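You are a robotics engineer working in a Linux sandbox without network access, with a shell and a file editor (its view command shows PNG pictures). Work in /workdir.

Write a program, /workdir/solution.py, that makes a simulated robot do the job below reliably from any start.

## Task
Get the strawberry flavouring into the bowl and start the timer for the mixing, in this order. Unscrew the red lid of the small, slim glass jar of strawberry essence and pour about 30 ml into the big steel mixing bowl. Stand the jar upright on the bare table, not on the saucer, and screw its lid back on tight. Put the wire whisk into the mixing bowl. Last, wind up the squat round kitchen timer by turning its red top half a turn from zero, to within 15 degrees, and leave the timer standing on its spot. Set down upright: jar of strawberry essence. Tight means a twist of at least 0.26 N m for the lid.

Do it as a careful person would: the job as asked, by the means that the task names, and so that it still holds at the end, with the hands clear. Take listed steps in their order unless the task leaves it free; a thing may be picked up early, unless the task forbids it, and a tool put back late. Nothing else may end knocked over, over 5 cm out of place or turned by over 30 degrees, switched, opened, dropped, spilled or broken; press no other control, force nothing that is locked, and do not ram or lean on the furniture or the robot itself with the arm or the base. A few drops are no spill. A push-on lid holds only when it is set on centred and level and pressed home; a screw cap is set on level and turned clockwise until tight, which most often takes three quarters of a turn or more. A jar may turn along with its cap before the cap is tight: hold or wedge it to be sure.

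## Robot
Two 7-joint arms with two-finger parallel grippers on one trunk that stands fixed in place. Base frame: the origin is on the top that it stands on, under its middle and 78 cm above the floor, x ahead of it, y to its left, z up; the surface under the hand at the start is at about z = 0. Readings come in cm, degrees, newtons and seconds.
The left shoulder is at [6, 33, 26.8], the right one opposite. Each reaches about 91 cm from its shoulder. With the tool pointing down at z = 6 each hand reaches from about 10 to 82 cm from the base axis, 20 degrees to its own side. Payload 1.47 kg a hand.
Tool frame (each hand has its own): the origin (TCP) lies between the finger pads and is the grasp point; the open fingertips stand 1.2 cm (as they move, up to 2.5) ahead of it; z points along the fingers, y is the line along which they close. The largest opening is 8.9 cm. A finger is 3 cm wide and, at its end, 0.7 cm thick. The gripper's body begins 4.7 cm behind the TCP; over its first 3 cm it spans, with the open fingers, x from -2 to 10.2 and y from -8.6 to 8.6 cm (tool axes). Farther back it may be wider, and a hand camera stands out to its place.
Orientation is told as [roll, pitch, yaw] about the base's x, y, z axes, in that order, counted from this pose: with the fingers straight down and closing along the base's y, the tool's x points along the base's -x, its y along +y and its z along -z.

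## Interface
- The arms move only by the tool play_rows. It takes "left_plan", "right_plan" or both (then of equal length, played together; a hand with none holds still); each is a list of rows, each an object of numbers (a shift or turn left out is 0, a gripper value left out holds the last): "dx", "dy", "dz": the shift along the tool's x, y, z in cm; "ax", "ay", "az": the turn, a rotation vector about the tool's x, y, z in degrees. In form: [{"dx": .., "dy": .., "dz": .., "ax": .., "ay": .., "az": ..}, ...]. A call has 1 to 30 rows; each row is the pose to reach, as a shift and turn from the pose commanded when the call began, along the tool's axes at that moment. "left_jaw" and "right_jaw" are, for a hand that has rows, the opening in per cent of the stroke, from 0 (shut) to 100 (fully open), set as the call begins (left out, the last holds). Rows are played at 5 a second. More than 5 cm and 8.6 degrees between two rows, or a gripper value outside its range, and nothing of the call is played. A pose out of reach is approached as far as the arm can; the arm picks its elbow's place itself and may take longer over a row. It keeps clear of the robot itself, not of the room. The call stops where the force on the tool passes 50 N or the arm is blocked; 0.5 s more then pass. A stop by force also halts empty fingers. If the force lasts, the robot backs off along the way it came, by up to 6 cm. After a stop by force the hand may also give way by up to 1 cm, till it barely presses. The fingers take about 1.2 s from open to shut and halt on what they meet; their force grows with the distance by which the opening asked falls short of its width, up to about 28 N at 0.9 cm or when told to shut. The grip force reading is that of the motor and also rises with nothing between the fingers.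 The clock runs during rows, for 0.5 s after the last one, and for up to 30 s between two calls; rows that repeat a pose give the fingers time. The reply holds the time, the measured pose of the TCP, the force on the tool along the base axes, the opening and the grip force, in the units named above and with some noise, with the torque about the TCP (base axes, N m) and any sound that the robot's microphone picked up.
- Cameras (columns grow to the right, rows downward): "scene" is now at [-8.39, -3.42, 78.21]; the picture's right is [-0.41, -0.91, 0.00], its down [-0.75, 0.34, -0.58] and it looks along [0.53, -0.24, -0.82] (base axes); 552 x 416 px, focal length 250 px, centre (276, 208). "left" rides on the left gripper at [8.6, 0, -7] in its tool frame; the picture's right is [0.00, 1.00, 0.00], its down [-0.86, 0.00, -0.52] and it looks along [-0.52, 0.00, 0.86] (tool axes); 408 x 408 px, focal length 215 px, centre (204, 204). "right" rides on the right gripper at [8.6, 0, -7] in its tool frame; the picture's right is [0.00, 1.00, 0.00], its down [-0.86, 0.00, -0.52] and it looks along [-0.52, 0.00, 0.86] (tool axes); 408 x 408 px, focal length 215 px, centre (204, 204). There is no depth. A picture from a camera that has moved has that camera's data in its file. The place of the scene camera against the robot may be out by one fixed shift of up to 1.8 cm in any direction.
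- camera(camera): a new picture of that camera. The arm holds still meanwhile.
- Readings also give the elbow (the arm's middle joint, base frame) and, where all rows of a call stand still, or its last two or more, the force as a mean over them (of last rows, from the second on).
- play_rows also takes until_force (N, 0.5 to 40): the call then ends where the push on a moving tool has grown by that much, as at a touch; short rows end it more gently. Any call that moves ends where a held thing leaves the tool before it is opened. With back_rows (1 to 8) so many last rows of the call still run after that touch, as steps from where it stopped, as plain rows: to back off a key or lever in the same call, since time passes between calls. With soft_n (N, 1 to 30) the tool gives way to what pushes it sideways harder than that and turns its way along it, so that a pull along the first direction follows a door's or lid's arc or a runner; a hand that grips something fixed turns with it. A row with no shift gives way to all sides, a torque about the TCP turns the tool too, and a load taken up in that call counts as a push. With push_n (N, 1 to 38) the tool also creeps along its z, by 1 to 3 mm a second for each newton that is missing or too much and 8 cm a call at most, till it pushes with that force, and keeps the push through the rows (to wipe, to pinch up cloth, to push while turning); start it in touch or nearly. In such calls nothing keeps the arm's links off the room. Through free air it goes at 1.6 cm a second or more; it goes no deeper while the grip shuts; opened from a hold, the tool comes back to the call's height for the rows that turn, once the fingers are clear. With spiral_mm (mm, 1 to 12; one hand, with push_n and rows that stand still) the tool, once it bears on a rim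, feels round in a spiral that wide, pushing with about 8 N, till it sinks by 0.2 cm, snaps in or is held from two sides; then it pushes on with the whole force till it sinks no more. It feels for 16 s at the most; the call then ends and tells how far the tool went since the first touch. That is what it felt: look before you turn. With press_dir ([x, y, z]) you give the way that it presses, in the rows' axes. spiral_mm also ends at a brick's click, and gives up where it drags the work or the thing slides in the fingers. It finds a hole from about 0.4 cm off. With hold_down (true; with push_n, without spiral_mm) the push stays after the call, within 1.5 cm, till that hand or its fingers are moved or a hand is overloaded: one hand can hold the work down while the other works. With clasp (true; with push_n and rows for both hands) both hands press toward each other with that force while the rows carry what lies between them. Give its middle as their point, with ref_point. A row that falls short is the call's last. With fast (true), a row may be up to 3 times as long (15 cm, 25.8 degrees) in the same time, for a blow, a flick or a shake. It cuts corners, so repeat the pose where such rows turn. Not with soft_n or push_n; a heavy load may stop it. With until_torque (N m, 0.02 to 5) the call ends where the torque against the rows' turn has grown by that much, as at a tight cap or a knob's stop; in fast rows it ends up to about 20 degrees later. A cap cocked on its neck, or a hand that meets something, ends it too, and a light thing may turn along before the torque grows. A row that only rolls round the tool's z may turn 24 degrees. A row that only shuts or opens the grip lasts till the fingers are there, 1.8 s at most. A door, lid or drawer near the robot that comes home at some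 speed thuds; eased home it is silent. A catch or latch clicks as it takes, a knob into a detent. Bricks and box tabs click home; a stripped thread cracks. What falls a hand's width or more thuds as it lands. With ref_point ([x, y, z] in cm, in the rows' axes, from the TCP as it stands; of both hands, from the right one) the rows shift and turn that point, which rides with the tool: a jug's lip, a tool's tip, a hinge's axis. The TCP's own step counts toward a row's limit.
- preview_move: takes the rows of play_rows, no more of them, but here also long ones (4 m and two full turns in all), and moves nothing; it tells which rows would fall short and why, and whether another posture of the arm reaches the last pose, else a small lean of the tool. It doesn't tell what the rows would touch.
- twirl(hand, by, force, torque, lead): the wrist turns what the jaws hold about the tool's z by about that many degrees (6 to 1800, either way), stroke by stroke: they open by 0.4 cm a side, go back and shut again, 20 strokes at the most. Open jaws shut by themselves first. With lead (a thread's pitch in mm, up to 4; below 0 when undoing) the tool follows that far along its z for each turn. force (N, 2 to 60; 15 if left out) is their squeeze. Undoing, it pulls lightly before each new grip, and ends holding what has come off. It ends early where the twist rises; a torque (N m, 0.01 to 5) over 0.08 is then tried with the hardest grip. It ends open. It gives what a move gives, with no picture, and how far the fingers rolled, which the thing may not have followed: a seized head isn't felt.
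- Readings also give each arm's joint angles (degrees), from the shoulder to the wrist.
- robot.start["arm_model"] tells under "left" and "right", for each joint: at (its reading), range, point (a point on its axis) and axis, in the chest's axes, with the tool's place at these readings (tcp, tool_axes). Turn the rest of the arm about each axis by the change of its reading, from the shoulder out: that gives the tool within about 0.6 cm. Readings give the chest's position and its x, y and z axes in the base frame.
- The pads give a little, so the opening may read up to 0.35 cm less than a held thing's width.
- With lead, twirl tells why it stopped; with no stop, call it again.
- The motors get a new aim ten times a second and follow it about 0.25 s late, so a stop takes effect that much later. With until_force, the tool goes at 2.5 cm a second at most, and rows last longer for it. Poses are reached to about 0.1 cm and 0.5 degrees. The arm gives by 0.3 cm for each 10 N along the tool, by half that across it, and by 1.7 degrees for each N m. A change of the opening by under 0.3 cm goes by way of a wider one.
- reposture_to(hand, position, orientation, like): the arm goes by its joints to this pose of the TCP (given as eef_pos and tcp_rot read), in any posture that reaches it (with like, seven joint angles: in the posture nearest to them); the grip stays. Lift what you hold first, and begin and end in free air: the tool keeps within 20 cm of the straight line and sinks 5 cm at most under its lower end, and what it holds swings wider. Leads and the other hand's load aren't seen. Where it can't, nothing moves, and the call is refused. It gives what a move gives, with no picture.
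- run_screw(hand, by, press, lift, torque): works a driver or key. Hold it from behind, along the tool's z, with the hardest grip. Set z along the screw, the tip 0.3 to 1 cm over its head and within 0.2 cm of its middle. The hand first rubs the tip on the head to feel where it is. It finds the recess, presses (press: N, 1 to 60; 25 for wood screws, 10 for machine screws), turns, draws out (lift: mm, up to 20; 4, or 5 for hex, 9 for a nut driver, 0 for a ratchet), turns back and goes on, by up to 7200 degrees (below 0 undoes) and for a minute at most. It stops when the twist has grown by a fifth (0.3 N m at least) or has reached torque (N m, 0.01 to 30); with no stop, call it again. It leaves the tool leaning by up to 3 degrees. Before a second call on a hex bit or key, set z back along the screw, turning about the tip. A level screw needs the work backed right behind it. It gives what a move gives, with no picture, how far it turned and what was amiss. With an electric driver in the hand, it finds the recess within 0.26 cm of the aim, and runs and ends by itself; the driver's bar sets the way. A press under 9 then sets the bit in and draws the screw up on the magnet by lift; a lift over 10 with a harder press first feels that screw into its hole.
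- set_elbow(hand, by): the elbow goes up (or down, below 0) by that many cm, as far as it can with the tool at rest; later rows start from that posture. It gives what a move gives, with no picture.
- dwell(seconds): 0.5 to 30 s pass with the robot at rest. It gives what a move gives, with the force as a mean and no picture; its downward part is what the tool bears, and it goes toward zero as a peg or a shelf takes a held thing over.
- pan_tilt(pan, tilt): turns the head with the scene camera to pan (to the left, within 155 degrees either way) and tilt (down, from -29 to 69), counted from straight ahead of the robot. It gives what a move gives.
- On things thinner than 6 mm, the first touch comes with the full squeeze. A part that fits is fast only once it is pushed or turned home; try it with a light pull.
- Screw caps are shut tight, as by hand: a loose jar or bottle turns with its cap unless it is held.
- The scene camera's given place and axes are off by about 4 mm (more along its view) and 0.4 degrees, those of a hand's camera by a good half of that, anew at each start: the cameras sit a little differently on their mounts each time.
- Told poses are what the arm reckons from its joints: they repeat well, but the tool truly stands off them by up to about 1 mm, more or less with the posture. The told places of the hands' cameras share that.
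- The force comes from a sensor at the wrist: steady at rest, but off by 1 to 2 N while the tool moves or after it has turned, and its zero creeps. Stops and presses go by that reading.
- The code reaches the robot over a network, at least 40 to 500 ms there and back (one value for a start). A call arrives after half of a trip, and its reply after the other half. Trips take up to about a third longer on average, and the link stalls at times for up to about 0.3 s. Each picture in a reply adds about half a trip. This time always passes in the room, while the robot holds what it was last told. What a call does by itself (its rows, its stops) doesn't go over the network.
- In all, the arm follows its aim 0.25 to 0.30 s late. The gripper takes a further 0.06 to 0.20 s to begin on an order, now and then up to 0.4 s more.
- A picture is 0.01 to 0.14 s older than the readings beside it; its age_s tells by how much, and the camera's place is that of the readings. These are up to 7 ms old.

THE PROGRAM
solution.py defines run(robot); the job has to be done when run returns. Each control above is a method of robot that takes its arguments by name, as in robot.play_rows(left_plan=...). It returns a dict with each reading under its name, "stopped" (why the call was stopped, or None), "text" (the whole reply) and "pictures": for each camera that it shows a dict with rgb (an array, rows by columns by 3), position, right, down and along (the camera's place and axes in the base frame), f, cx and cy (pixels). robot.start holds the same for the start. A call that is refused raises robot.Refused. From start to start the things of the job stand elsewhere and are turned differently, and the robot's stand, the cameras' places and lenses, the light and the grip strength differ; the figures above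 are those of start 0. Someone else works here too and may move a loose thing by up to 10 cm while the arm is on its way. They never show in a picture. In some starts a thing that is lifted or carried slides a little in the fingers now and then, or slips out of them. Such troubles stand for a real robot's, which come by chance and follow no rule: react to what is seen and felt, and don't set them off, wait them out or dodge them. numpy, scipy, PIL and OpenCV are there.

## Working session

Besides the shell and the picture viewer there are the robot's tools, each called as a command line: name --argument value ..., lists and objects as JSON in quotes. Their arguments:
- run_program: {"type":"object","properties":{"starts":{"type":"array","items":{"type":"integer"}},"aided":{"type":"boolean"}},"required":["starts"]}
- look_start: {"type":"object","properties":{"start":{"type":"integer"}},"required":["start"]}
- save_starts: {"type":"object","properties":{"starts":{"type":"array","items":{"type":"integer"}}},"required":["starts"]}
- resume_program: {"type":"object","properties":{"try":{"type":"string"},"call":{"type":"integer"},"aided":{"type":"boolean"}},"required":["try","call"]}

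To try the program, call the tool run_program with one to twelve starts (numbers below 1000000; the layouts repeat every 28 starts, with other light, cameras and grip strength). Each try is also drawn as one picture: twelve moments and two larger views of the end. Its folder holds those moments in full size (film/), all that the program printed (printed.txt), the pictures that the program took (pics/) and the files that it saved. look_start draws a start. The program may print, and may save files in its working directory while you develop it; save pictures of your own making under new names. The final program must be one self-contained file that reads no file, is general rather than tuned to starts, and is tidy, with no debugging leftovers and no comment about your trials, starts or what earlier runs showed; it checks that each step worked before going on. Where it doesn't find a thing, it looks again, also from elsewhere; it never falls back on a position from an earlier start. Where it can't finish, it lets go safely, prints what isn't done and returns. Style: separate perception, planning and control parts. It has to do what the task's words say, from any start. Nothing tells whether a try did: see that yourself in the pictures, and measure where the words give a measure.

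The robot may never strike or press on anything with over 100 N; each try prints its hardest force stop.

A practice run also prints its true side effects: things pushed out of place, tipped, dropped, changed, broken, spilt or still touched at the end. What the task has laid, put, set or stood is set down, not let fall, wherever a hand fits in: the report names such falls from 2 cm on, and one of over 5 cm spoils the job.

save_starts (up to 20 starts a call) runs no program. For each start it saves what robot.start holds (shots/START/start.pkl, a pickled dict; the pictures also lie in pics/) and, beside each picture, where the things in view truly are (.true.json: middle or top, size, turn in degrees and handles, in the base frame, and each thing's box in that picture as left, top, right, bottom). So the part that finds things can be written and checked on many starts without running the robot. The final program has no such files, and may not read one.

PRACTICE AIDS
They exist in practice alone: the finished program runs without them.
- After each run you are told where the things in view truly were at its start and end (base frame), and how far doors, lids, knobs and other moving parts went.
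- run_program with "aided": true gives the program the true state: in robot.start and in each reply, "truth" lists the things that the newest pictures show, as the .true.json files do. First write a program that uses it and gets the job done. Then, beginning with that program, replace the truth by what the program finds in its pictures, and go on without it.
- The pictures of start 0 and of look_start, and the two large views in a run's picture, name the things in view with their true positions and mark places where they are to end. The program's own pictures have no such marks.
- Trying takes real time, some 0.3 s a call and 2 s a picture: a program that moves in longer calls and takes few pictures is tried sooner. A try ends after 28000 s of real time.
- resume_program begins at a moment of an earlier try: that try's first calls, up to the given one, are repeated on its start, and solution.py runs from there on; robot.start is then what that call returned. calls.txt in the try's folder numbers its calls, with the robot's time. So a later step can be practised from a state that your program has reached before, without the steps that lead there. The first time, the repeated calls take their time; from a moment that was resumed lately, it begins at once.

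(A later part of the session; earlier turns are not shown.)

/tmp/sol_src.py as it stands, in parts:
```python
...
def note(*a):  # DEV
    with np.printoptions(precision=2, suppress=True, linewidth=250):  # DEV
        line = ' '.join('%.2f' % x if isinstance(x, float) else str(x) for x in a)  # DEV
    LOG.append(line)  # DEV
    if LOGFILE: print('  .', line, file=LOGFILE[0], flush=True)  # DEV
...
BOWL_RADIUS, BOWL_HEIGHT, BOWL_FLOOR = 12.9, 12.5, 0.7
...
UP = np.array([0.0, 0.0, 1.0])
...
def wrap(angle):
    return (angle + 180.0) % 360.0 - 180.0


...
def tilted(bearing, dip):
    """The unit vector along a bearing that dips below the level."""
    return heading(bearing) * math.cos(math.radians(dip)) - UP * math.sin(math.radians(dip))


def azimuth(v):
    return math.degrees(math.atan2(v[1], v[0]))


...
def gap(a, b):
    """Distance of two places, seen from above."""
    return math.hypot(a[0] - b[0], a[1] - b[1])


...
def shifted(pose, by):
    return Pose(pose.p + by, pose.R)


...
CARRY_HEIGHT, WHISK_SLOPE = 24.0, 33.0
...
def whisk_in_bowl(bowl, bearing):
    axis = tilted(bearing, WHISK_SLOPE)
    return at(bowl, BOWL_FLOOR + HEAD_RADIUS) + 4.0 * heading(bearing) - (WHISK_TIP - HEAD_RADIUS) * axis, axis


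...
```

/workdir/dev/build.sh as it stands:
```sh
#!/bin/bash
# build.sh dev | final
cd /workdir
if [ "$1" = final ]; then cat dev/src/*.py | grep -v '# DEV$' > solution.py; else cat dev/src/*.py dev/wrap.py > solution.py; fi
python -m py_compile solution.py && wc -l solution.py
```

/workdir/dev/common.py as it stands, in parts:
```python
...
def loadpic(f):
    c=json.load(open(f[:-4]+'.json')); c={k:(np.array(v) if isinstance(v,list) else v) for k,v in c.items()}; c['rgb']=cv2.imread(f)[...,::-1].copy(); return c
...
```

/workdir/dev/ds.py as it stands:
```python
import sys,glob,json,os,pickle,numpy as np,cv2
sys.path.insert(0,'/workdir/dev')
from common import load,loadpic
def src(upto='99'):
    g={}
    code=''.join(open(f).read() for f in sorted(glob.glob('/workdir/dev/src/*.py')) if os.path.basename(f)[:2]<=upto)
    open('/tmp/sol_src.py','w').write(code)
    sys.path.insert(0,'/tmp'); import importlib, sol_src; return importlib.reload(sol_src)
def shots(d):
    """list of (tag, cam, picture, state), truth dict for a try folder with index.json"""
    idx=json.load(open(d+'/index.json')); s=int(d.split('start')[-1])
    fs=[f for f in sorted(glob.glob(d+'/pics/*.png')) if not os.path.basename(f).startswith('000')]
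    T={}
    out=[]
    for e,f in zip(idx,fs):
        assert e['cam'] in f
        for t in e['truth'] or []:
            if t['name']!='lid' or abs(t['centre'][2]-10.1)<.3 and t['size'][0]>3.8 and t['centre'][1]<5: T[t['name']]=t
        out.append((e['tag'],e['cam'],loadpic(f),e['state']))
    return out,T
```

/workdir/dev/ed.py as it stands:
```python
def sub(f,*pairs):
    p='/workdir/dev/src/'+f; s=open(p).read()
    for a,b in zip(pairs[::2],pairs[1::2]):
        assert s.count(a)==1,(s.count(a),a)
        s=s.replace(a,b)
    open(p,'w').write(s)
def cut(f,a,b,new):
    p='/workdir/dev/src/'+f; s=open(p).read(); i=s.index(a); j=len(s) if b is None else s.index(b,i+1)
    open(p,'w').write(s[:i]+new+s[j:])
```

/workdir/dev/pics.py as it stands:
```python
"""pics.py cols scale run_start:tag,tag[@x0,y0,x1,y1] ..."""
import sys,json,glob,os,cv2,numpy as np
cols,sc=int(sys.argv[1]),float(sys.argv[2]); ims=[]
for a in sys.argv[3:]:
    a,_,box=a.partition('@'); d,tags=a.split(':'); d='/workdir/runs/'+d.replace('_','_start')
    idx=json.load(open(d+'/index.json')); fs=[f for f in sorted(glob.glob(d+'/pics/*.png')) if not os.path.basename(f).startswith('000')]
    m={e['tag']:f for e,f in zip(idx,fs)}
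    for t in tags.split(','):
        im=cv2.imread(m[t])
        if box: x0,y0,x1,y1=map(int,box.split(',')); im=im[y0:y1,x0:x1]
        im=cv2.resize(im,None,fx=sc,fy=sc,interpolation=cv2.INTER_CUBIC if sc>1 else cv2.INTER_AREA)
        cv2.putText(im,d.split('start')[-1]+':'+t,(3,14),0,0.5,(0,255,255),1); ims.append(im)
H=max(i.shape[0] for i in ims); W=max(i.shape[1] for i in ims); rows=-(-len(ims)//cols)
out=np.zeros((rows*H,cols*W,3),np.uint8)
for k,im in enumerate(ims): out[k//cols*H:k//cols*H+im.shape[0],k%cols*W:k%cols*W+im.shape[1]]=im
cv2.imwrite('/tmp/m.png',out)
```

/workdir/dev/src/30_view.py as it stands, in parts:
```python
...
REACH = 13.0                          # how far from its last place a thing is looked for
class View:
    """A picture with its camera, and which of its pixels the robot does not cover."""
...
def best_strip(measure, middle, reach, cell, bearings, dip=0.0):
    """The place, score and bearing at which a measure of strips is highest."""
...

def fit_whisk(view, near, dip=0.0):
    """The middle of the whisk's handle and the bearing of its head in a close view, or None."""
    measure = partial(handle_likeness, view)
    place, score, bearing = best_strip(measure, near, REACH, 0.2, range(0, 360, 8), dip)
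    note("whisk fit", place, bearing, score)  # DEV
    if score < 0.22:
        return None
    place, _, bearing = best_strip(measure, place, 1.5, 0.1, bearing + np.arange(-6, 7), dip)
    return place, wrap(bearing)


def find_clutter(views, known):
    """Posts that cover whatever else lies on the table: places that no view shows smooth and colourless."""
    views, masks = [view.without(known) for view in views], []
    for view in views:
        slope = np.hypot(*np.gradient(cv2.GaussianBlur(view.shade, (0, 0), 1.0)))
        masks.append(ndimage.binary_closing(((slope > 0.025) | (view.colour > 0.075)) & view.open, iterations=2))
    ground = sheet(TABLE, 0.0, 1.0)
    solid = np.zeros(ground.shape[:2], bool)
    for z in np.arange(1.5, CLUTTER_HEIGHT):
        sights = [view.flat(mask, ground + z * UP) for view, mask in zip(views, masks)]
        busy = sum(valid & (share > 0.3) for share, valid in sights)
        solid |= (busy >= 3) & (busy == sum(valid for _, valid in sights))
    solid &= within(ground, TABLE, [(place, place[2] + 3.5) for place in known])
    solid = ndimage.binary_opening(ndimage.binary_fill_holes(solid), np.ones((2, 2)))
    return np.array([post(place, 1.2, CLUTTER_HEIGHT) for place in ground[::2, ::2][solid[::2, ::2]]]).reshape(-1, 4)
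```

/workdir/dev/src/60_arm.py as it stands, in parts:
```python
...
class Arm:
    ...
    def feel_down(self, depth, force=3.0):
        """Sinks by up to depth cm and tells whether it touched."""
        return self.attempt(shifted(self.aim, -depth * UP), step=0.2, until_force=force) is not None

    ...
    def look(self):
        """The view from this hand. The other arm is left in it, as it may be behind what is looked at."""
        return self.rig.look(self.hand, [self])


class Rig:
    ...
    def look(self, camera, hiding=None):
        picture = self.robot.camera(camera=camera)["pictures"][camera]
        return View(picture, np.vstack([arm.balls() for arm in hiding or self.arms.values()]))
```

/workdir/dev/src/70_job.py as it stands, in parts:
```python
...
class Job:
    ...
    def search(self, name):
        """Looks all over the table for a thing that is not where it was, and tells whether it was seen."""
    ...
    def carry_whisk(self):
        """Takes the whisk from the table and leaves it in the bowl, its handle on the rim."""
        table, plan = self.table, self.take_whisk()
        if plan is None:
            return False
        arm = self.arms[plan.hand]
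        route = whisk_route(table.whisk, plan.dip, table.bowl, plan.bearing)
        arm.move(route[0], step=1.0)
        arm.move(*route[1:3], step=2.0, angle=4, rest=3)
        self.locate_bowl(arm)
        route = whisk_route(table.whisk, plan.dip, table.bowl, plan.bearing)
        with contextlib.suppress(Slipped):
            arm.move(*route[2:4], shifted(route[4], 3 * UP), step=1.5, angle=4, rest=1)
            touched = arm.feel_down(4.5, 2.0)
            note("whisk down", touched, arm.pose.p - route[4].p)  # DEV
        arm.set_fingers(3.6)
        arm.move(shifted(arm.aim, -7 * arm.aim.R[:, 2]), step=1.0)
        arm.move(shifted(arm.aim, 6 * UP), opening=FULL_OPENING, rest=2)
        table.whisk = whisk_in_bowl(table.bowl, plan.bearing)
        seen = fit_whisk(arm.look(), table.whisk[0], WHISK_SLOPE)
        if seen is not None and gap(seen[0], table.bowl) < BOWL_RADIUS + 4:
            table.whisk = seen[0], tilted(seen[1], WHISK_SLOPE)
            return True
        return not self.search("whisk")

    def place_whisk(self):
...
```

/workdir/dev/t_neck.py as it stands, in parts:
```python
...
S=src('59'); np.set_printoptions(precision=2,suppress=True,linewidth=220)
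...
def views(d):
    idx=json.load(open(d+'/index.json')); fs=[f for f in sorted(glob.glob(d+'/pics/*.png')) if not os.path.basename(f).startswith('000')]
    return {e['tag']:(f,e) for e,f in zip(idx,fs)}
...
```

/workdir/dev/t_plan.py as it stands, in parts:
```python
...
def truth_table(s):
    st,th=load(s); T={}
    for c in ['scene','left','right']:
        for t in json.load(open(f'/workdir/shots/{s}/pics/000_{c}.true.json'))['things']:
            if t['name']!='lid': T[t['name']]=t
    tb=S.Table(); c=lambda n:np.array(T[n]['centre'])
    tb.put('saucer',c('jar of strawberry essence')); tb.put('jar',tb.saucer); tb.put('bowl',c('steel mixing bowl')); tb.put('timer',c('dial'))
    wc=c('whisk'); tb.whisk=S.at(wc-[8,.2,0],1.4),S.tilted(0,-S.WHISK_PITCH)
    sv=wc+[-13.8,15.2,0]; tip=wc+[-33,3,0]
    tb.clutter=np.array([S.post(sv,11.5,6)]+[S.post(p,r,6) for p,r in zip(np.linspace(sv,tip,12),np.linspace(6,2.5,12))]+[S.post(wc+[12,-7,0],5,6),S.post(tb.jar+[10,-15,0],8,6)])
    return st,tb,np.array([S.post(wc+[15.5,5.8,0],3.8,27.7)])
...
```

View /workdir/runs/016_start80/film.png

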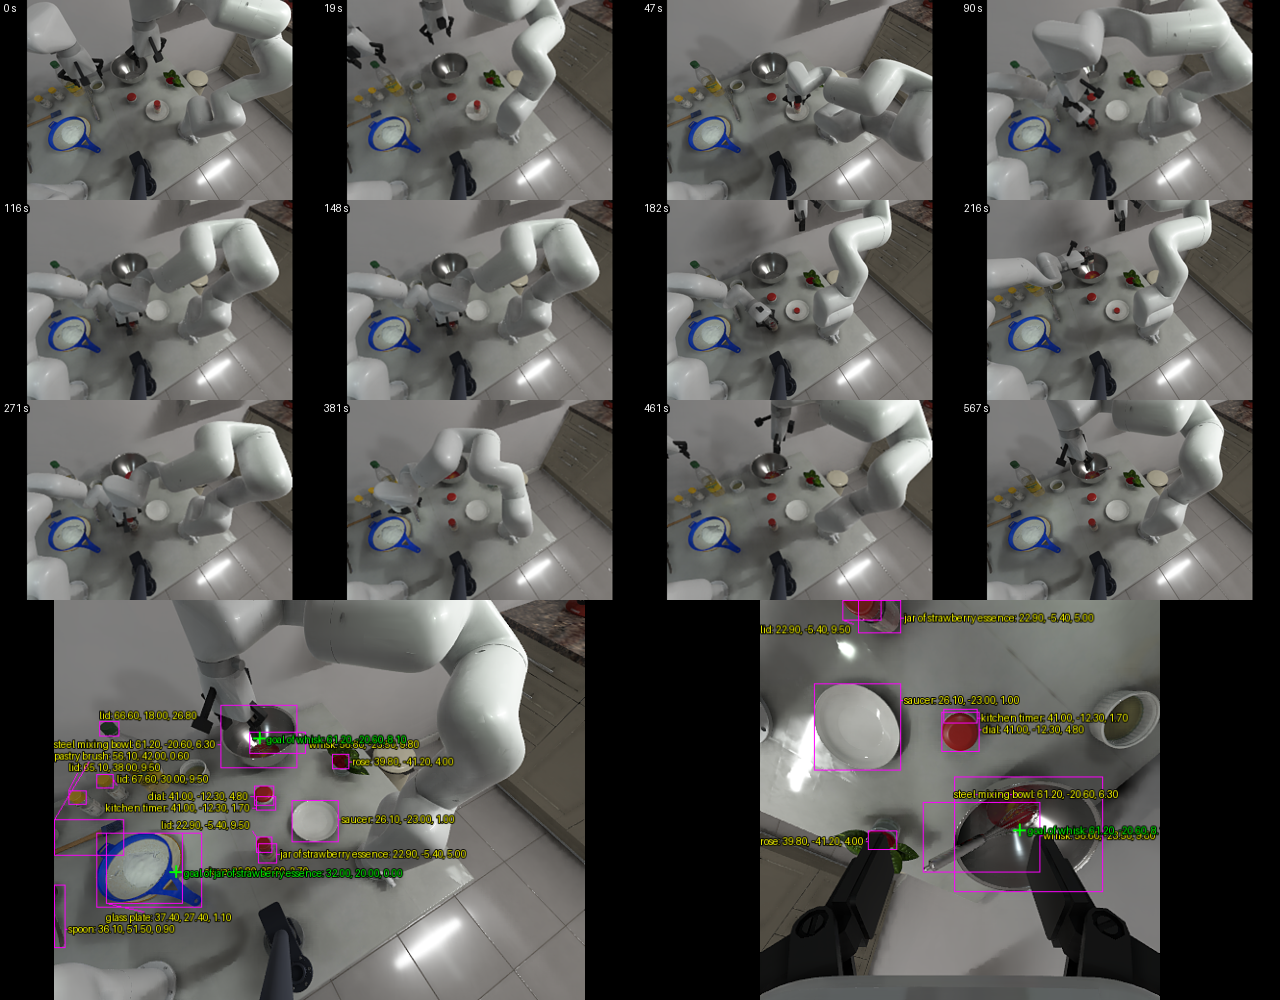

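```bash
cd /workdir; rm -f /tmp/m.png; A=""; for s in 75 76 77 80; do t=$(grep -A12 "whisk down" runs/016_start$s/log.txt | grep " pic " | head -1 | cut -d' ' -f1); A="$A 016_$s:$t"; grep -A14 "whisk down" runs/016_start$s/log.txt | grep "T whisk" | tail -1; done; echo $A; python dev/pics.py 2 1.9 $A
```

```text
    T whisk [55.6, -23.0, 9.7] 11.0 39
    T whisk [65.5, -8.5, 9.8] 21.0 39
    T whisk [64.0, -10.7, 9.8] -8.0 39
    T whisk [56.6, -23.5, 9.8] 37.0 39
016_75:191 016_76:185 016_77:191 016_80:187
```

View /tmp/m.png

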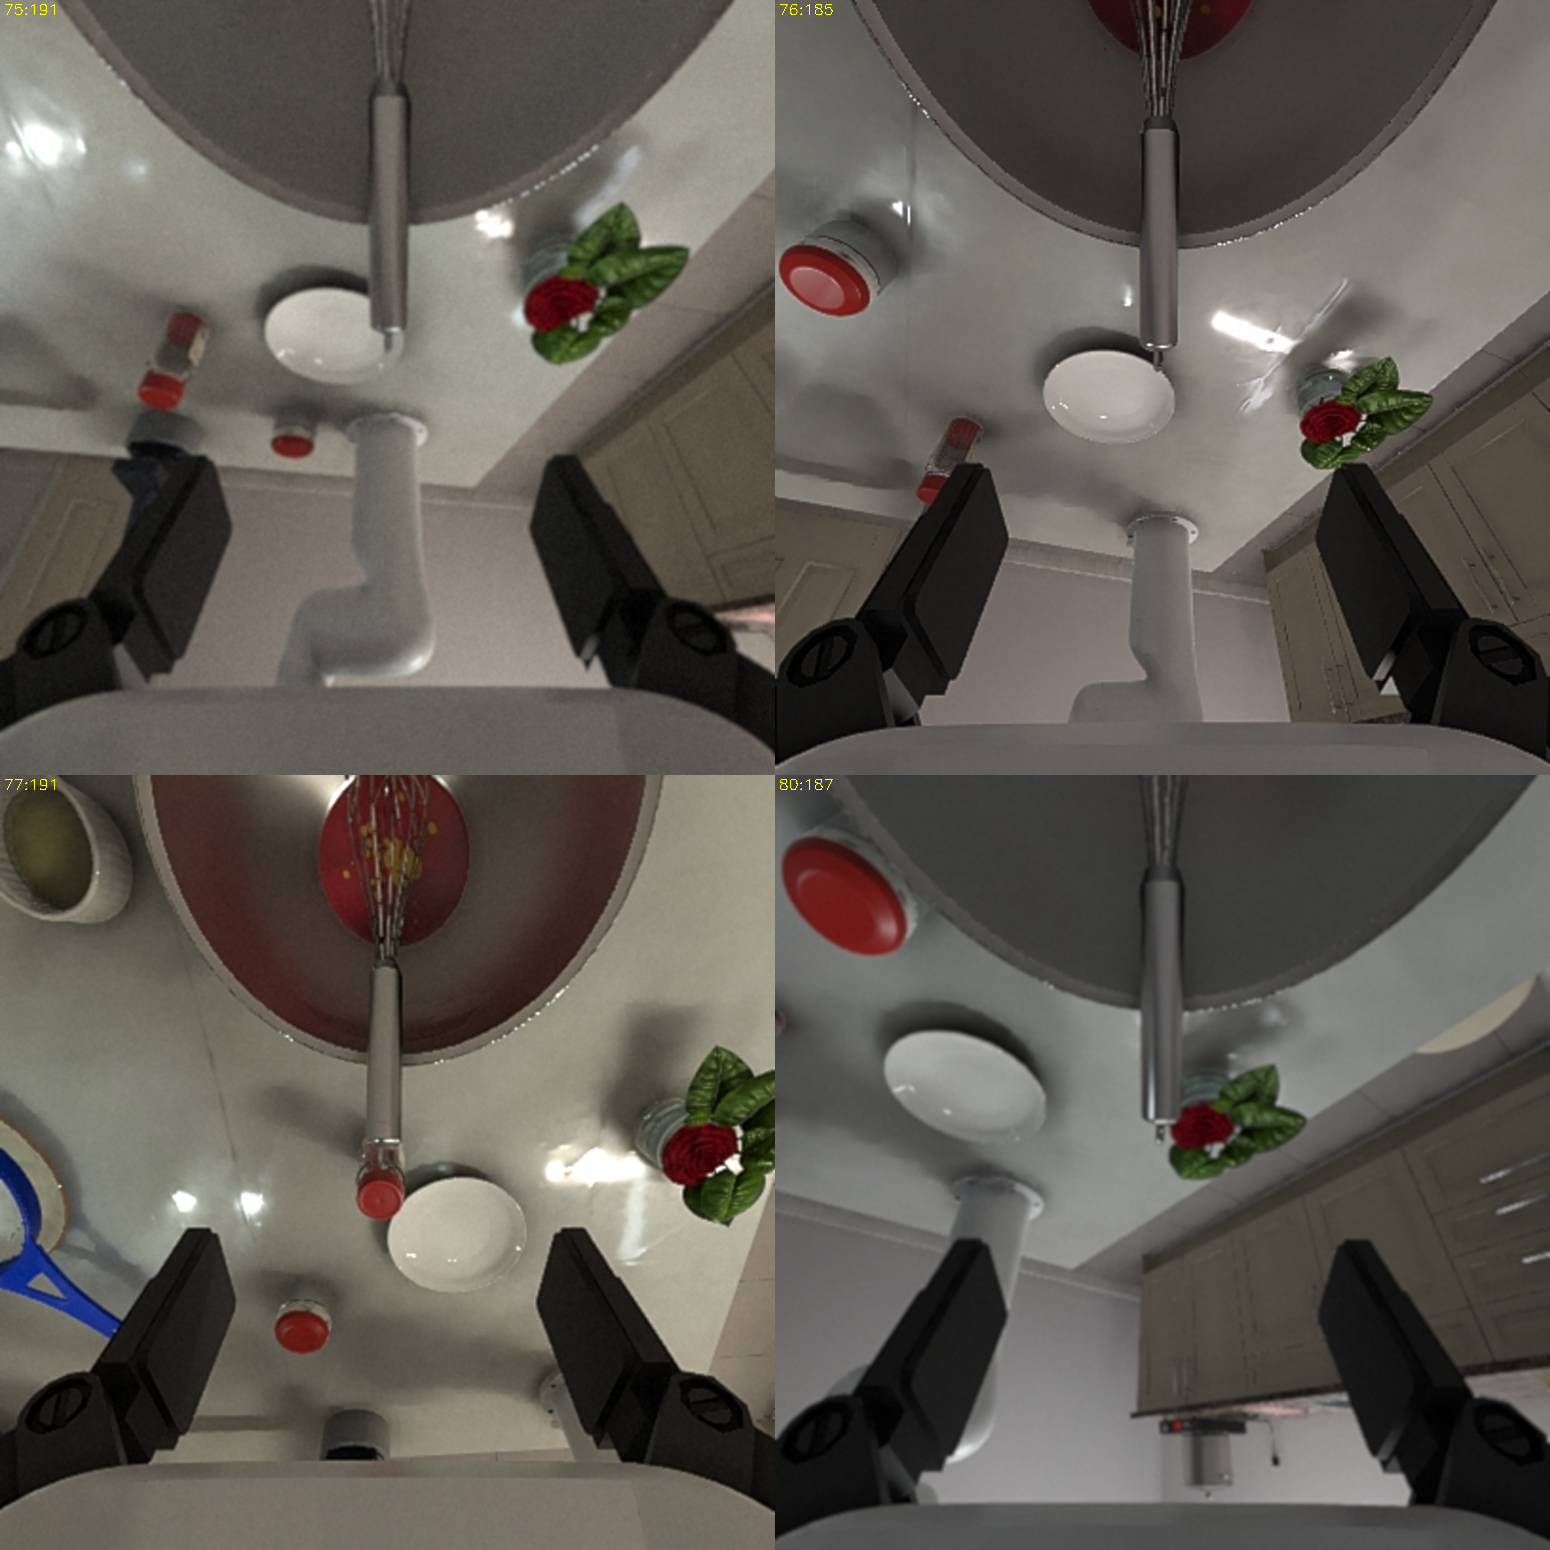

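```bash
cd /workdir/dev; cat > t_inb.py <<'E'
from t_neck import *
from functools import partial
for a in sys.argv[1:]:
    d,t=a.split(':'); f,e=views('/workdir/runs/'+d.replace('_','_start'))[t]; v=S.View(loadpic(f),np.zeros((0,4)))
    T={x['name']:x for x in e['truth']}; bowl=np.array(T['steel mixing bowl']['centre']); b=T['whisk']['yaw']; out=[]
    for db in (0,-45,-30,30,45):
        mid,ax=S.whisk_in_bowl(bowl,b+db)
        p,s,bb=S.best_strip(partial(S.handle_likeness,v),mid,3.0,0.2,b+db+np.arange(-12,13,4),S.WHISK_SLOPE); out+=['%.2f'%s]+([p-mid,bb-b] if db==0 else [])
    print(a,*out)
E
python t_inb.py 016_75:191 016_76:185 016_77:191 016_80:187
```

```text
016_75:191 0.31 [-1.21  0.25  0.76] -4.0 0.00 0.09 0.07 0.00
016_76:185 0.44 [ 0.63  0.82 -0.54] -4.0 0.03 0.06 0.09 0.01
016_77:191 0.35 [ 1.34 -0.09 -0.87] 4.0 -0.10 -0.11 -0.07 -0.08
016_80:187 0.37 [-0.33  0.5   0.  ] -4.0 0.02 0.12 0.09 0.01
```

```bash
cd /workdir/dev; python - <<'E'
import sys; sys.path.insert(0,'/workdir/dev')
from ed import *
cut('30_view.py','def fit_whisk(','def find_clutter(','''def fit_whisk(view, near):
    """The middle of the whisk's handle and the bearing of its head in a close view, or None."""
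    measure = partial(handle_likeness, view)
    place, score, bearing = best_strip(measure, near, REACH, 0.2, range(0, 360, 8))
    note("whisk fit", place, bearing, score)  # DEV
    if score < 0.22:
        return None
    place, _, bearing = best_strip(measure, place, 1.5, 0.1, bearing + np.arange(-6, 7))
    return place, wrap(bearing)


def shows_whisk(view, middle, axis):
    """Whether a close view shows the whisk's handle on or close by this line."""
    bearings, dip = azimuth(axis) + np.arange(-16, 17, 4), -math.degrees(math.asin(axis[2]))
    note("in bowl", best_strip(partial(handle_likeness, view), middle, 3.5, 0.2, bearings, dip)[1])  # DEV
    return best_strip(partial(handle_likeness, view), middle, 3.5, 0.2, bearings, dip)[1] > 0.2


''')
sub('70_job.py','''        seen = fit_whisk(arm.look(), table.whisk[0], WHISK_SLOPE)
        if seen is not None and gap(seen[0], table.bowl) < BOWL_RADIUS + 4:
            table.whisk = seen[0], tilted(seen[1], WHISK_SLOPE)
            return True
        return not self.search("whisk")
''','''        return shows_whisk(arm.look(), *table.whisk) or not self.search("whisk")
''','''shifted(route[4], 3 * UP), step=1.5, angle=4, rest=1)
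            touched = arm.feel_down(4.5, 2.0)''','''shifted(route[4], 4.5 * UP), step=1.5, angle=4, rest=1)
            touched = arm.feel_down(6.0, 2.0)''')
E
cd ..; dev/build.sh dev
```

```text
1678 solution.py
```

run_program --starts '[81,82,83,84,85,86,87,88,89,90,91,92]' --aided true

```text
start 81: the program ran to its end; ended at 268 s after 114 calls; force stops 0; side effects: none; picture: runs/017_start81/film.png
truly, at the start (base frame, cm): jar of strawberry essence middle [28.2, -18.0, 5.6], turned -90.0 degrees; steel mixing bowl middle [56.2, -11.4, 6.3], turned 176.0 degrees; work table top [27.0, 25.0, 0.0], turned -90.0 degrees; whisk middle [53.2, 17.2, 2.7], turned 0.0 degrees; dial middle [11.2, -6.0, 4.8], turned to 0.0 degrees (shut 0.0, open 355.0); lid middle [28.2, -18.0, 10.1], turned -90.0 degrees; lid middle [68.7, 23.0, 26.8], turned -90.0 degrees; rose middle [34.8, -36.2, 4.0], turned -90.0 degrees; leafy cutting middle [34.9, -39.3, 4.3], turned -90.0 degrees; small glass middle [35.0, -37.0, 2.3], turned -90.0 degrees; saucer middle [28.2, -18.0, 1.0], turned -90.0 degrees; sunflower oil bottle middle [68.7, 23.0, 13.7], turned -90.0 degrees; sieve middle [34.8, 30.6, 2.7], turned -146.0 degrees
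truly, at the end (base frame, cm): jar of strawberry essence middle [23.4, 0.2, 5.0], turned -100.0 degrees; steel mixing bowl middle [56.2, -11.4, 6.3], turned 176.0 degrees; work table top [27.0, 25.0, 0.0], turned -90.0 degrees; whisk middle [53.2, 17.2, 2.7], turned 0.0 degrees; dial middle [11.2, -6.0, 4.8], turned to 0.0 degrees (shut 0.0, open 355.0); rose middle [34.8, -36.2, 4.0], turned -90.0 degrees; leafy cutting middle [34.9, -39.3, 4.3], turned -90.0 degrees; small glass middle [35.0, -37.0, 2.3], turned -90.0 degrees; kitchen timer middle [11.2, -6.0, 1.7], turned 27.0 degrees; lid middle [28.3, -17.9, 1.5], turned 168.0 degrees; saucer middle [28.2, -18.0, 1.0], turned -90.0 degrees; sieve middle [34.8, 30.6, 2.7], turned -146.0 degrees
truly, parts that move: dial turns from 0 (shut) to 355 (open) degrees: 0 at the start, 0 to 0 on the way, 0 at the end
Stopped: the open jar could not be taken again. Not done: stand the jar; screw the lid on; put the whisk into the bowl; wind the timer.

start 82: the program ran to its end; ended at 228 s after 115 calls; force stops 0; side effects: none; picture: runs/017_start82/film.png
truly, at the start (base frame, cm): jar of strawberry essence middle [35.0, -23.2, 5.6], turned -90.0 degrees; steel mixing bowl middle [61.2, -16.3, 6.3], turned 172.0 degrees; work table top [37.0, 25.0, 0.0], turned -90.0 degrees; whisk middle [60.0, 12.1, 2.7], turned 0.0 degrees; dial middle [32.2, -10.1, 4.8], turned to 0.0 degrees (shut 0.0, open 355.0); lid middle [35.0, -23.2, 10.1], turned -90.0 degrees; rose middle [44.8, -36.2, 4.0], turned -90.0 degrees; saucer middle [35.0, -23.2, 1.0], turned -90.0 degrees; lid middle [75.5, 17.8, 26.8], turned -90.0 degrees; leafy cutting middle [44.9, -39.3, 4.3], turned -90.0 degrees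; kitchen timer middle [32.2, -10.1, 1.7], turned -110.0 degrees
truly, at the end (base frame, cm): jar of strawberry essence middle [13.0, -6.1, 5.0], turned -86.0 degrees; steel mixing bowl middle [61.2, -16.3, 6.3], turned 172.0 degrees; whisk middle [60.0, 12.1, 2.7], turned 0.0 degrees; dial middle [32.2, -10.1, 4.8], turned to 0.0 degrees (shut 0.0, open 355.0); rose middle [44.8, -36.2, 4.0], turned -90.0 degrees; leafy cutting middle [44.9, -39.3, 4.3], turned -90.0 degrees; small glass middle [45.0, -37.0, 2.3], turned -90.0 degrees; kitchen timer middle [32.2, -10.1, 1.7], turned -110.0 degrees; lid middle [34.9, -23.2, 1.5], turned 141.0 degrees; saucer middle [35.0, -23.2, 1.0], turned -90.0 degrees
truly, parts that move: dial turns from 0 (shut) to 355 (open) degrees: 0 at the start, 0 to 0 on the way, 0 at the end
Stopped: the open jar could not be taken again. Not done: stand the jar; screw the lid on; put the whisk into the bowl; wind the timer.

start 83: the program ran to its end; ended at 434 s after 238 calls; force stops 0; side effects: none; picture: runs/017_start83/film.png
truly, at the start (base frame, cm): jar of strawberry essence middle [35.0, -23.0, 5.6], turned -90.0 degrees; steel mixing bowl middle [62.9, -17.5, 6.3], turned -87.0 degrees; work table top [37.0, 25.0, 0.0], turned -90.0 degrees; whisk middle [60.0, 12.3, 2.7], turned 0.0 degrees; dial middle [22.8, 0.8, 4.8], turned to 0.0 degrees (shut 0.0, open 355.0); lid middle [35.0, -23.0, 10.1], turned -90.0 degrees; lid middle [75.5, 18.0, 26.8], turned -90.0 degrees; saucer middle [35.0, -23.0, 1.0], turned -90.0 degrees; rose middle [44.8, -36.2, 4.0], turned -90.0 degrees; leafy cutting middle [44.9, -39.3, 4.3], turned -90.0 degrees; small glass middle [45.0, -37.0, 2.3],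 turned -90.0 degrees; kitchen timer middle [22.8, 0.8, 1.7], turned 109.0 degrees
truly, at the end (base frame, cm): jar of strawberry essence middle [33.5, -7.0, 5.0], turned -89.0 degrees; steel mixing bowl middle [62.9, -17.5, 6.3], turned -87.0 degrees; work table top [37.0, 25.0, 0.0], turned -90.0 degrees; whisk middle [57.8, -18.9, 9.8], turned 14.0 degrees; dial middle [22.7, 0.8, 4.8], turned to 183.3 degrees (shut 0.0, open 355.0); lid middle [33.5, -7.0, 9.5], turned -124.0 degrees; kitchen timer middle [22.7, 0.8, 1.7], turned 111.0 degrees; sieve middle [41.6, 25.6, 2.7], turned -146.0 degrees; glass plate middle [46.2, 27.4, 1.1], turned -90.0 degrees; spoon middle [45.0, 51.5, 0.9], turned 6.0 degrees; lid middle [75.5, 18.0, 26.8], turned -90.0 degrees; egg middle [27.5, 58.6, 3.1], turned -87.0 degrees; saucer middle [35.0, -23.0, 1.0], turned -90.0 degrees; measuring cup middle [26.9, 63.7, 2.9], turned 106.0 degrees; teaspoon middle [48.0, 58.5, 0.7], turned -6.0 degrees; lid middle [74.0, 38.0, 9.5], turned -85.0 degrees
truly, parts that move: dial turns from 0 (shut) to 355 (open) degrees: 0 at the start, 0 to 183.7 on the way, 183.3 at the end

start 84: the program ran to its end; ended at 346 s after 144 calls; force stops 0; side effects: none; picture: runs/017_start84/film.png
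truly, at the start (base frame, cm): jar of strawberry essence middle [30.0, -24.1, 5.6], turned -90.0 degrees; steel mixing bowl middle [54.0, -16.1, 6.3], turned -90.0 degrees; work table top [32.0, 25.0, 0.0], turned -90.0 degrees; whisk middle [55.0, 11.1, 2.7], turned 0.0 degrees; dial middle [13.1, -4.0, 4.8], turned to 0.0 degrees (shut 0.0, open 355.0); lid middle [30.0, -24.1, 10.1], turned -90.0 degrees; lid middle [70.5, 16.9, 26.8], turned -90.0 degrees; rose middle [39.8, -36.2, 4.0], turned -90.0 degrees; leafy cutting middle [39.9, -39.3, 4.3], turned -90.0 degrees; saucer middle [30.0, -24.1, 1.0], turned -90.0 degrees
truly, at the end (base frame, cm): jar of strawberry essence middle [26.9, -0.8, 5.0], turned -80.0 degrees; steel mixing bowl middle [54.0, -16.1, 6.3], turned -90.0 degrees; work table top [32.0, 25.0, 0.0], turned -90.0 degrees; whisk middle [55.0, 11.1, 2.7], turned 0.0 degrees; dial middle [13.1, -4.0, 4.8], turned to 0.0 degrees (shut 0.0, open 355.0); rose middle [39.8, -36.2, 4.0], turned -90.0 degrees; leafy cutting middle [39.9, -39.3, 4.3], turned -90.0 degrees; kitchen timer middle [13.1, -4.0, 1.7], turned 96.0 degrees; small glass middle [40.0, -37.0, 2.3], turned -90.0 degrees; lid middle [11.0, 16.0, 2.0], turned -64.0 degrees; saucer middle [30.0, -24.1, 1.0], turned -90.0 degrees; sieve middle [36.6, 24.5, 2.7], turned -146.0 degrees
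truly, parts that move: dial turns from 0 (shut) to 355 (open) degrees: 0 at the start, 0 to 0 on the way, 0 at the end
Stopped: no room to pick up the lid. Not done: screw the lid on; put the whisk into the bowl; wind the timer.

start 85: the program ran to its end; ended at 424 s after 235 calls; force stops 0; side effects: none; picture: runs/017_start85/film.png
truly, at the start (base frame, cm): jar of strawberry essence middle [30.5, -18.0, 5.6], turned -90.0 degrees; steel mixing bowl middle [54.5, -10.0, 6.3], turned -90.0 degrees; work table top [37.0, 25.0, 0.0], turned -90.0 degrees; whisk middle [55.5, 17.2, 2.7], turned 0.0 degrees; dial middle [13.2, -15.4, 4.8], turned to 0.0 degrees (shut 0.0, open 355.0); lid middle [30.5, -18.0, 10.1], turned -90.0 degrees; rose middle [44.8, -36.2, 4.0], turned -90.0 degrees; saucer middle [30.5, -18.0, 1.0], turned -90.0 degrees; leafy cutting middle [44.9, -39.3, 4.3], turned -90.0 degrees; small glass middle [45.0, -37.0, 2.3], turned -90.0 degrees; kitchen timer middle [13.2, -15.4, 1.7], turned -49.0 degrees; lid middle [71.0, 23.0, 26.8], turned -90.0 degrees
truly, at the end (base frame, cm): jar of strawberry essence middle [23.3, -3.9, 5.0], turned -86.0 degrees; steel mixing bowl middle [54.6, -10.0, 6.3], turned -90.0 degrees; work table top [37.0, 25.0, 0.0], turned -90.0 degrees; whisk middle [49.3, -10.1, 9.9], turned -1.0 degrees; dial middle [13.3, -15.5, 4.8], turned to 176.6 degrees (shut 0.0, open 355.0); lid middle [23.3, -3.9, 9.5], turned -101.0 degrees; rose middle [44.8, -36.2, 4.0], turned -90.0 degrees; leafy cutting middle [44.9, -39.3, 4.3], turned -90.0 degrees; kitchen timer middle [13.3, -15.5, 1.7], turned -53.0 degrees; small glass middle [45.0, -37.0, 2.3], turned -90.0 degrees;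 saucer middle [30.5, -18.0, 1.0], turned -90.0 degrees
truly, parts that move: dial turns from 0 (shut) to 355 (open) degrees: 0 at the start, 0 to 178.2 on the way, 176.6 at the end

start 86: the program ran to its end; ended at 340 s after 150 calls; force stops 0; side effects: none; picture: runs/017_start86/film.png
truly, at the start (base frame, cm): jar of strawberry essence middle [32.7, -23.0, 5.6], turned -90.0 degrees; steel mixing bowl middle [56.7, -15.0, 6.3], turned -90.0 degrees; work table top [32.0, 20.0, 0.0], turned -90.0 degrees; whisk middle [57.6, 12.2, 2.7], turned 0.0 degrees; dial middle [29.1, -8.0, 4.8], turned to 0.0 degrees (shut 0.0, open 355.0); lid middle [32.7, -23.0, 10.1], turned -90.0 degrees; kitchen timer middle [29.1, -8.0, 1.7], turned 120.0 degrees; saucer middle [32.7, -23.0, 1.0], turned -90.0 degrees; rose middle [39.8, -41.2, 4.0], turned -90.0 degrees; sieve middle [39.3, 25.6, 2.7], turned -146.0 degrees
truly, at the end (base frame, cm): jar of strawberry essence middle [14.1, 2.1, 5.0], turned -88.0 degrees; steel mixing bowl middle [56.7, -15.0, 6.3], turned -90.0 degrees; work table top [32.0, 20.0, 0.0], turned -90.0 degrees; dial middle [29.1, -8.0, 4.8], turned to 0.0 degrees (shut 0.0, open 355.0); rose middle [39.8, -41.2, 4.0], turned -90.0 degrees; leafy cutting middle [39.9, -44.3, 4.3], turned -90.0 degrees; lid middle [8.6, 0.7, 0.9], turned 64.0 degrees; small glass middle [40.0, -42.0, 2.3], turned -90.0 degrees; kitchen timer middle [29.1, -8.0, 1.7], turned 120.0 degrees; saucer middle [32.7, -23.0, 1.0], turned -90.0 degrees
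truly, parts that move: dial turns from 0 (shut) to 355 (open) degrees: 0 at the start, 0 to 0 on the way, 0 at the end
Stopped: the lid is not to be seen. Not done: screw the lid on; put the whisk into the bowl; wind the timer.

start 87: the program ran to its end; ended at 188 s after 122 calls; force stops 0; side effects: none; picture: runs/017_start87/film.png
truly, at the start (base frame, cm): jar of strawberry essence middle [33.3, -18.0, 5.6], turned -90.0 degrees; steel mixing bowl middle [63.1, -18.3, 6.3], turned 1.0 degrees; work table top [32.0, 25.0, 0.0], turned -90.0 degrees; whisk middle [58.3, 17.2, 2.7], turned 0.0 degrees; dial middle [18.1, -3.9, 4.8], turned to 0.0 degrees (shut 0.0, open 355.0); lid middle [33.3, -18.0, 10.1], turned -90.0 degrees; rose middle [39.8, -36.2, 4.0], turned -90.0 degrees; leafy cutting middle [39.9, -39.3, 4.3], turned -90.0 degrees; small glass middle [40.0, -37.0, 2.3], turned -90.0 degrees; saucer middle [33.3, -18.0, 1.0], turned -90.0 degrees; lid middle [73.8, 23.0, 26.8], turned -90.0 degrees
truly, at the end (base frame, cm): jar of strawberry essence middle [31.9, -2.7, 5.6], turned -95.0 degrees; steel mixing bowl middle [63.1, -18.3, 6.3], turned 1.0 degrees; whisk middle [58.3, 17.2, 2.7], turned 0.0 degrees; dial middle [18.1, -3.9, 4.8], turned to 0.0 degrees (shut 0.0, open 355.0); rose middle [39.8, -36.2, 4.0], turned -90.0 degrees; leafy cutting middle [39.9, -39.3, 4.3], turned -90.0 degrees; sieve middle [40.0, 30.6, 2.7], turned -146.0 degrees; small glass middle [40.0, -37.0, 2.3], turned -90.0 degrees; glass plate middle [44.6, 32.4, 1.1], turned -90.0 degrees; lid middle [73.8, 23.0, 26.8], turned -90.0 degrees; spoon middle [43.3, 56.5, 0.9], turned 6.0 degrees; lid middle [72.3, 43.0, 9.5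], turned -85.0 degrees; lid middle [31.9, -2.7, 10.1], turned -95.0 degrees; pastry brush middle [63.3, 47.0, 0.6], turned -90.0 degrees; lid middle [74.8, 35.0, 9.5], turned -100.0 degrees; sunflower oil bottle middle [73.8, 23.0, 13.7], turned -90.0 degrees
truly, parts that move: dial turns from 0 (shut) to 355 (open) degrees: 0 at the start, 0 to 0 on the way, 0 at the end
Stopped: 5 attempts with the jar did not work out. Not done: unscrew the lid; pour the essence; stand the jar; screw the lid on; put the whisk into the bowl; wind the timer.

start 88: the program ran to its end; ended at 483 s after 254 calls; force stops 0; side effects: none; picture: runs/017_start88/film.png
truly, at the start (base frame, cm): jar of strawberry essence middle [35.0, -26.6, 5.6], turned -90.0 degrees; steel mixing bowl middle [64.3, -19.0, 6.3], turned -4.0 degrees; work table top [37.0, 20.0, 0.0], turned -90.0 degrees; whisk middle [60.0, 8.6, 2.7], turned 0.0 degrees; dial middle [13.7, -4.1, 4.8], turned to 0.0 degrees (shut 0.0, open 355.0); lid middle [35.0, -26.6, 10.1], turned -90.0 degrees; sieve middle [41.6, 22.0, 2.7], turned -146.0 degrees; glass plate middle [46.2, 23.8, 1.1], turned -90.0 degrees; saucer middle [35.0, -26.6, 1.0], turned -90.0 degrees; kitchen timer middle [13.7, -4.1, 1.7], turned 178.0 degrees; rose middle [44.8, -41.2, 4.0], turned -90.0 degrees; leafy cutting middle [44.9, -44.3, 4.3], turned -90.0 degrees; sunflower oil bottle middle [75.5, 14.4, 13.7], turned -90.0 degrees
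truly, at the end (base frame, cm): jar of strawberry essence middle [26.7, -7.4, 5.0], turned -84.0 degrees; steel mixing bowl middle [64.3, -19.0, 6.3], turned -4.0 degrees; whisk middle [59.1, -20.5, 9.7], turned 13.0 degrees; dial middle [13.6, -4.0, 4.8], turned to 180.3 degrees (shut 0.0, open 355.0); lid middle [26.7, -7.4, 9.5], turned -157.0 degrees; kitchen timer middle [13.6, -4.0, 1.7], turned 178.0 degrees; rose middle [44.8, -41.2, 4.0], turned -90.0 degrees; leafy cutting middle [44.9, -44.3, 4.3], turned -90.0 degrees; small glass middle [45.0, -42.0, 2.3], turned -90.0 degrees; saucer middle [35.0, -26.6, 1.0], turned -90.0 degrees
truly, parts that move: dial turns from 0 (shut) to 355 (open) degrees: 0 at the start, 0 to 180.8 on the way, 180.3 at the end

start 89: the program ran to its end; ended at 498 s after 239 calls; force stops 0; side effects: none; picture: runs/017_start89/film.png
truly, at the start (base frame, cm): jar of strawberry essence middle [35.0, -24.3, 5.6], turned -90.0 degrees; steel mixing bowl middle [59.0, -16.3, 6.3], turned -90.0 degrees; work table top [37.0, 25.0, 0.0], turned -90.0 degrees; whisk middle [60.0, 11.0, 2.7], turned 0.0 degrees; dial middle [41.0, -8.6, 4.8], turned to 0.0 degrees (shut 0.0, open 355.0); lid middle [35.0, -24.3, 10.1], turned -90.0 degrees; rose middle [44.8, -36.2, 4.0], turned -90.0 degrees; saucer middle [35.0, -24.3, 1.0], turned -90.0 degrees; leafy cutting middle [44.9, -39.3, 4.3], turned -90.0 degrees; kitchen timer middle [41.0, -8.6, 1.7], turned -172.0 degrees; lid middle [75.5, 16.7, 26.8], turned -90.0 degrees; small glass middle [45.0, -37.0, 2.3], turned -90.0 degrees
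truly, at the end (base frame, cm): jar of strawberry essence middle [22.8, -2.3, 5.0], turned -90.0 degrees; steel mixing bowl middle [59.0, -16.3, 6.3], turned -90.0 degrees; work table top [37.0, 25.0, 0.0], turned -90.0 degrees; whisk middle [55.1, -19.9, 9.8], turned 42.0 degrees; dial middle [41.0, -8.6, 4.8], turned to 178.6 degrees (shut 0.0, open 355.0); lid middle [22.8, -2.3, 9.5], turned -113.0 degrees; kitchen timer middle [41.0, -8.6, 1.7], turned -174.0 degrees; sieve middle [41.6, 24.3, 2.7], turned -146.0 degrees; saucer middle [35.0, -24.3, 1.0], turned -90.0 degrees; glass plate middle [46.2, 26.1, 1.1], turned -90.0 degrees; rose middle [44.8, -36.2, 4.0], turned -90.0 degrees; spoon middle [45.0, 50.2, 0.9], turned 6.0 degrees; egg middle [27.5, 57.3, 3.1], turned -87.0 degrees; leafy cutting middle [44.9, -39.3, 4.3], turned -90.0 degrees; lid middle [75.5, 16.7, 26.8], turned -90.0 degrees; measuring cup middle [26.9, 62.4, 2.9], turned 106.0 degrees
truly, parts that move: dial turns from 0 (shut) to 355 (open) degrees: 0 at the start, 0 to 179.7 on the way, 178.6 at the end

start 90: the program ran to its end; ended at 711 s after 263 calls; force stops 0; side effects: none; picture: runs/017_start90/film.png
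truly, at the start (base frame, cm): jar of strawberry essence middle [35.0, -21.7, 5.6], turned -90.0 degrees; steel mixing bowl middle [69.4, -16.3, 6.3], turned 77.0 degrees; work table top [37.0, 25.0, 0.0], turned -90.0 degrees; whisk middle [60.0, 13.6, 2.7], turned 0.0 degrees; dial middle [18.8, -9.3, 4.8], turned to 0.0 degrees (shut 0.0, open 355.0); lid middle [35.0, -21.7, 10.1], turned -90.0 degrees; rose middle [44.8, -36.2, 4.0], turned -90.0 degrees; leafy cutting middle [44.9, -39.3, 4.3], turned -90.0 degrees; saucer middle [35.0, -21.7, 1.0], turned -90.0 degrees; small glass middle [45.0, -37.0, 2.3], turned -90.0 degrees; lid middle [75.5, 19.3, 26.8], turned -90.0 degrees
truly, at the end (base frame, cm): jar of strawberry essence middle [32.7, -3.2, 5.0], turned -72.0 degrees; steel mixing bowl middle [69.4, -16.3, 6.3], turned 77.0 degrees; work table top [37.0, 25.0, 0.0], turned -90.0 degrees; whisk middle [60.0, 13.6, 2.7], turned 0.0 degrees; dial middle [18.8, -9.3, 4.8], turned to 0.0 degrees (shut 0.0, open 355.0); rose middle [44.8, -36.2, 4.0], turned -90.0 degrees; leafy cutting middle [44.9, -39.3, 4.3], turned -90.0 degrees; kitchen timer middle [18.8, -9.3, 1.7], turned -58.0 degrees; small glass middle [45.0, -37.0, 2.3], turned -90.0 degrees; lid middle [34.7, -21.3, 1.5], turned 42.0 degrees; saucer middle [35.0, -21.7, 1.0], turned -90.0 degrees
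truly, parts that move: dial turns from 0 (shut) to 355 (open) degrees: 0 at the start, 0 to 0 on the way, 0 at the end
Stopped: 5 attempts with the lid did not work out. Not done: screw the lid on; put the whisk into the bowl; wind the timer.

start 91: the program ran to its end; ended at 397 s after 223 calls; force stops 0; side effects: none; picture: runs/017_start91/film.png
truly, at the start (base frame, cm): jar of strawberry essence middle [30.0, -27.0, 5.6], turned -90.0 degrees; steel mixing bowl middle [65.5, -25.3, 6.3], turned -91.0 degrees; work table top [32.0, 20.0, 0.0], turned -90.0 degrees; whisk middle [55.0, 8.2, 2.7], turned 0.0 degrees; dial middle [9.6, -7.4, 4.8], turned to 0.0 degrees (shut 0.0, open 355.0); lid middle [70.5, 14.0, 26.8], turned -90.0 degrees; lid middle [30.0, -27.0, 10.1], turned -90.0 degrees; sunflower oil bottle middle [70.5, 14.0, 13.7], turned -90.0 degrees; sieve middle [36.6, 21.5, 2.7], turned -146.0 degrees; dish of oil middle [67.0, 1.0, 2.3], turned -90.0 degrees; glass plate middle [41.2, 23.3, 1.1], turned -90.0 degrees; lid middle [71.5, 26.0, 9.5], turned -100.0 degrees; rose middle [39.8, -41.2, 4.0], turned -90.0 degrees; saucer middle [30.0, -27.0, 1.0], turned -90.0 degrees
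truly, at the end (base frame, cm): jar of strawberry essence middle [25.9, -8.5, 5.0], turned -89.0 degrees; steel mixing bowl middle [65.5, -25.3, 6.3], turned -91.0 degrees; whisk middle [60.2, -26.2, 9.8], turned 6.0 degrees; dial middle [9.5, -7.3, 4.8], turned to 179.9 degrees (shut 0.0, open 355.0); lid middle [25.9, -8.5, 9.5], turned -138.0 degrees; rose middle [39.8, -41.2, 4.0], turned -90.0 degrees; kitchen timer middle [9.5, -7.3, 1.7], turned -133.0 degrees; leafy cutting middle [39.9, -44.3, 4.3], turned -90.0 degrees; small glass middle [40.0, -42.0, 2.3], turned -90.0 degrees; saucer middle [30.0, -27.0, 1.0], turned -90.0 degrees
truly, parts that move: dial turns from 0 (shut) to 355 (open) degrees: 0 at the start, 0 to 181 on the way, 179.9 at the end

start 92: the program ran to its end; ended at 379 s after 217 calls; force stops 0; side effects: none; picture: runs/017_start92/film.png
truly, at the start (base frame, cm): jar of strawberry essence middle [28.5, -23.0, 5.6], turned -90.0 degrees; steel mixing bowl middle [57.2, -18.1, 6.3], turned 88.0 degrees; work table top [27.0, 20.0, 0.0], turned -90.0 degrees; whisk middle [53.4, 12.2, 2.7], turned 0.0 degrees; dial middle [27.4, 1.6, 4.8], turned to 0.0 degrees (shut 0.0, open 355.0); lid middle [28.5, -23.0, 10.1], turned -90.0 degrees; rose middle [34.8, -41.2, 4.0], turned -90.0 degrees; leafy cutting middle [34.9, -44.3, 4.3], turned -90.0 degrees; lid middle [69.0, 18.0, 26.8], turned -90.0 degrees; saucer middle [28.5, -23.0, 1.0], turned -90.0 degrees; small glass middle [35.0, -42.0, 2.3], turned -90.0 degrees; kitchen timer middle [27.4, 1.6, 1.7], turned -115.0 degrees
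truly, at the end (base frame, cm): jar of strawberry essence middle [35.0, -12.9, 5.0], turned -92.0 degrees; steel mixing bowl middle [57.2, -18.1, 6.3], turned 88.0 degrees; work table top [27.0, 20.0, 0.0], turned -90.0 degrees; whisk middle [51.8, -17.8, 9.8], turned -10.0 degrees; dial middle [27.5, 1.6, 4.8], turned to 181.1 degrees (shut 0.0, open 355.0); lid middle [35.0, -12.9, 9.5], turned -84.0 degrees; kitchen timer middle [27.5, 1.6, 1.7], turned -116.0 degrees; rose middle [34.8, -41.2, 4.0], turned -90.0 degrees; leafy cutting middle [34.9, -44.3, 4.3], turned -90.0 degrees; small glass middle [35.0, -42.0, 2.3], turned -90.0 degrees; saucer middle [28.5, -23.0, 1.0], turned -90.0 degrees; sieve middle [35.1, 25.6, 2.7], turned -146.0 degrees; glass plate middle [39.7, 27.4, 1.1], turned -90.0 degrees
truly, parts that move: dial turns from 0 (shut) to 355 (open) degrees: 0 at the start, 0 to 182.3 on the way, 181.1 at the end
```

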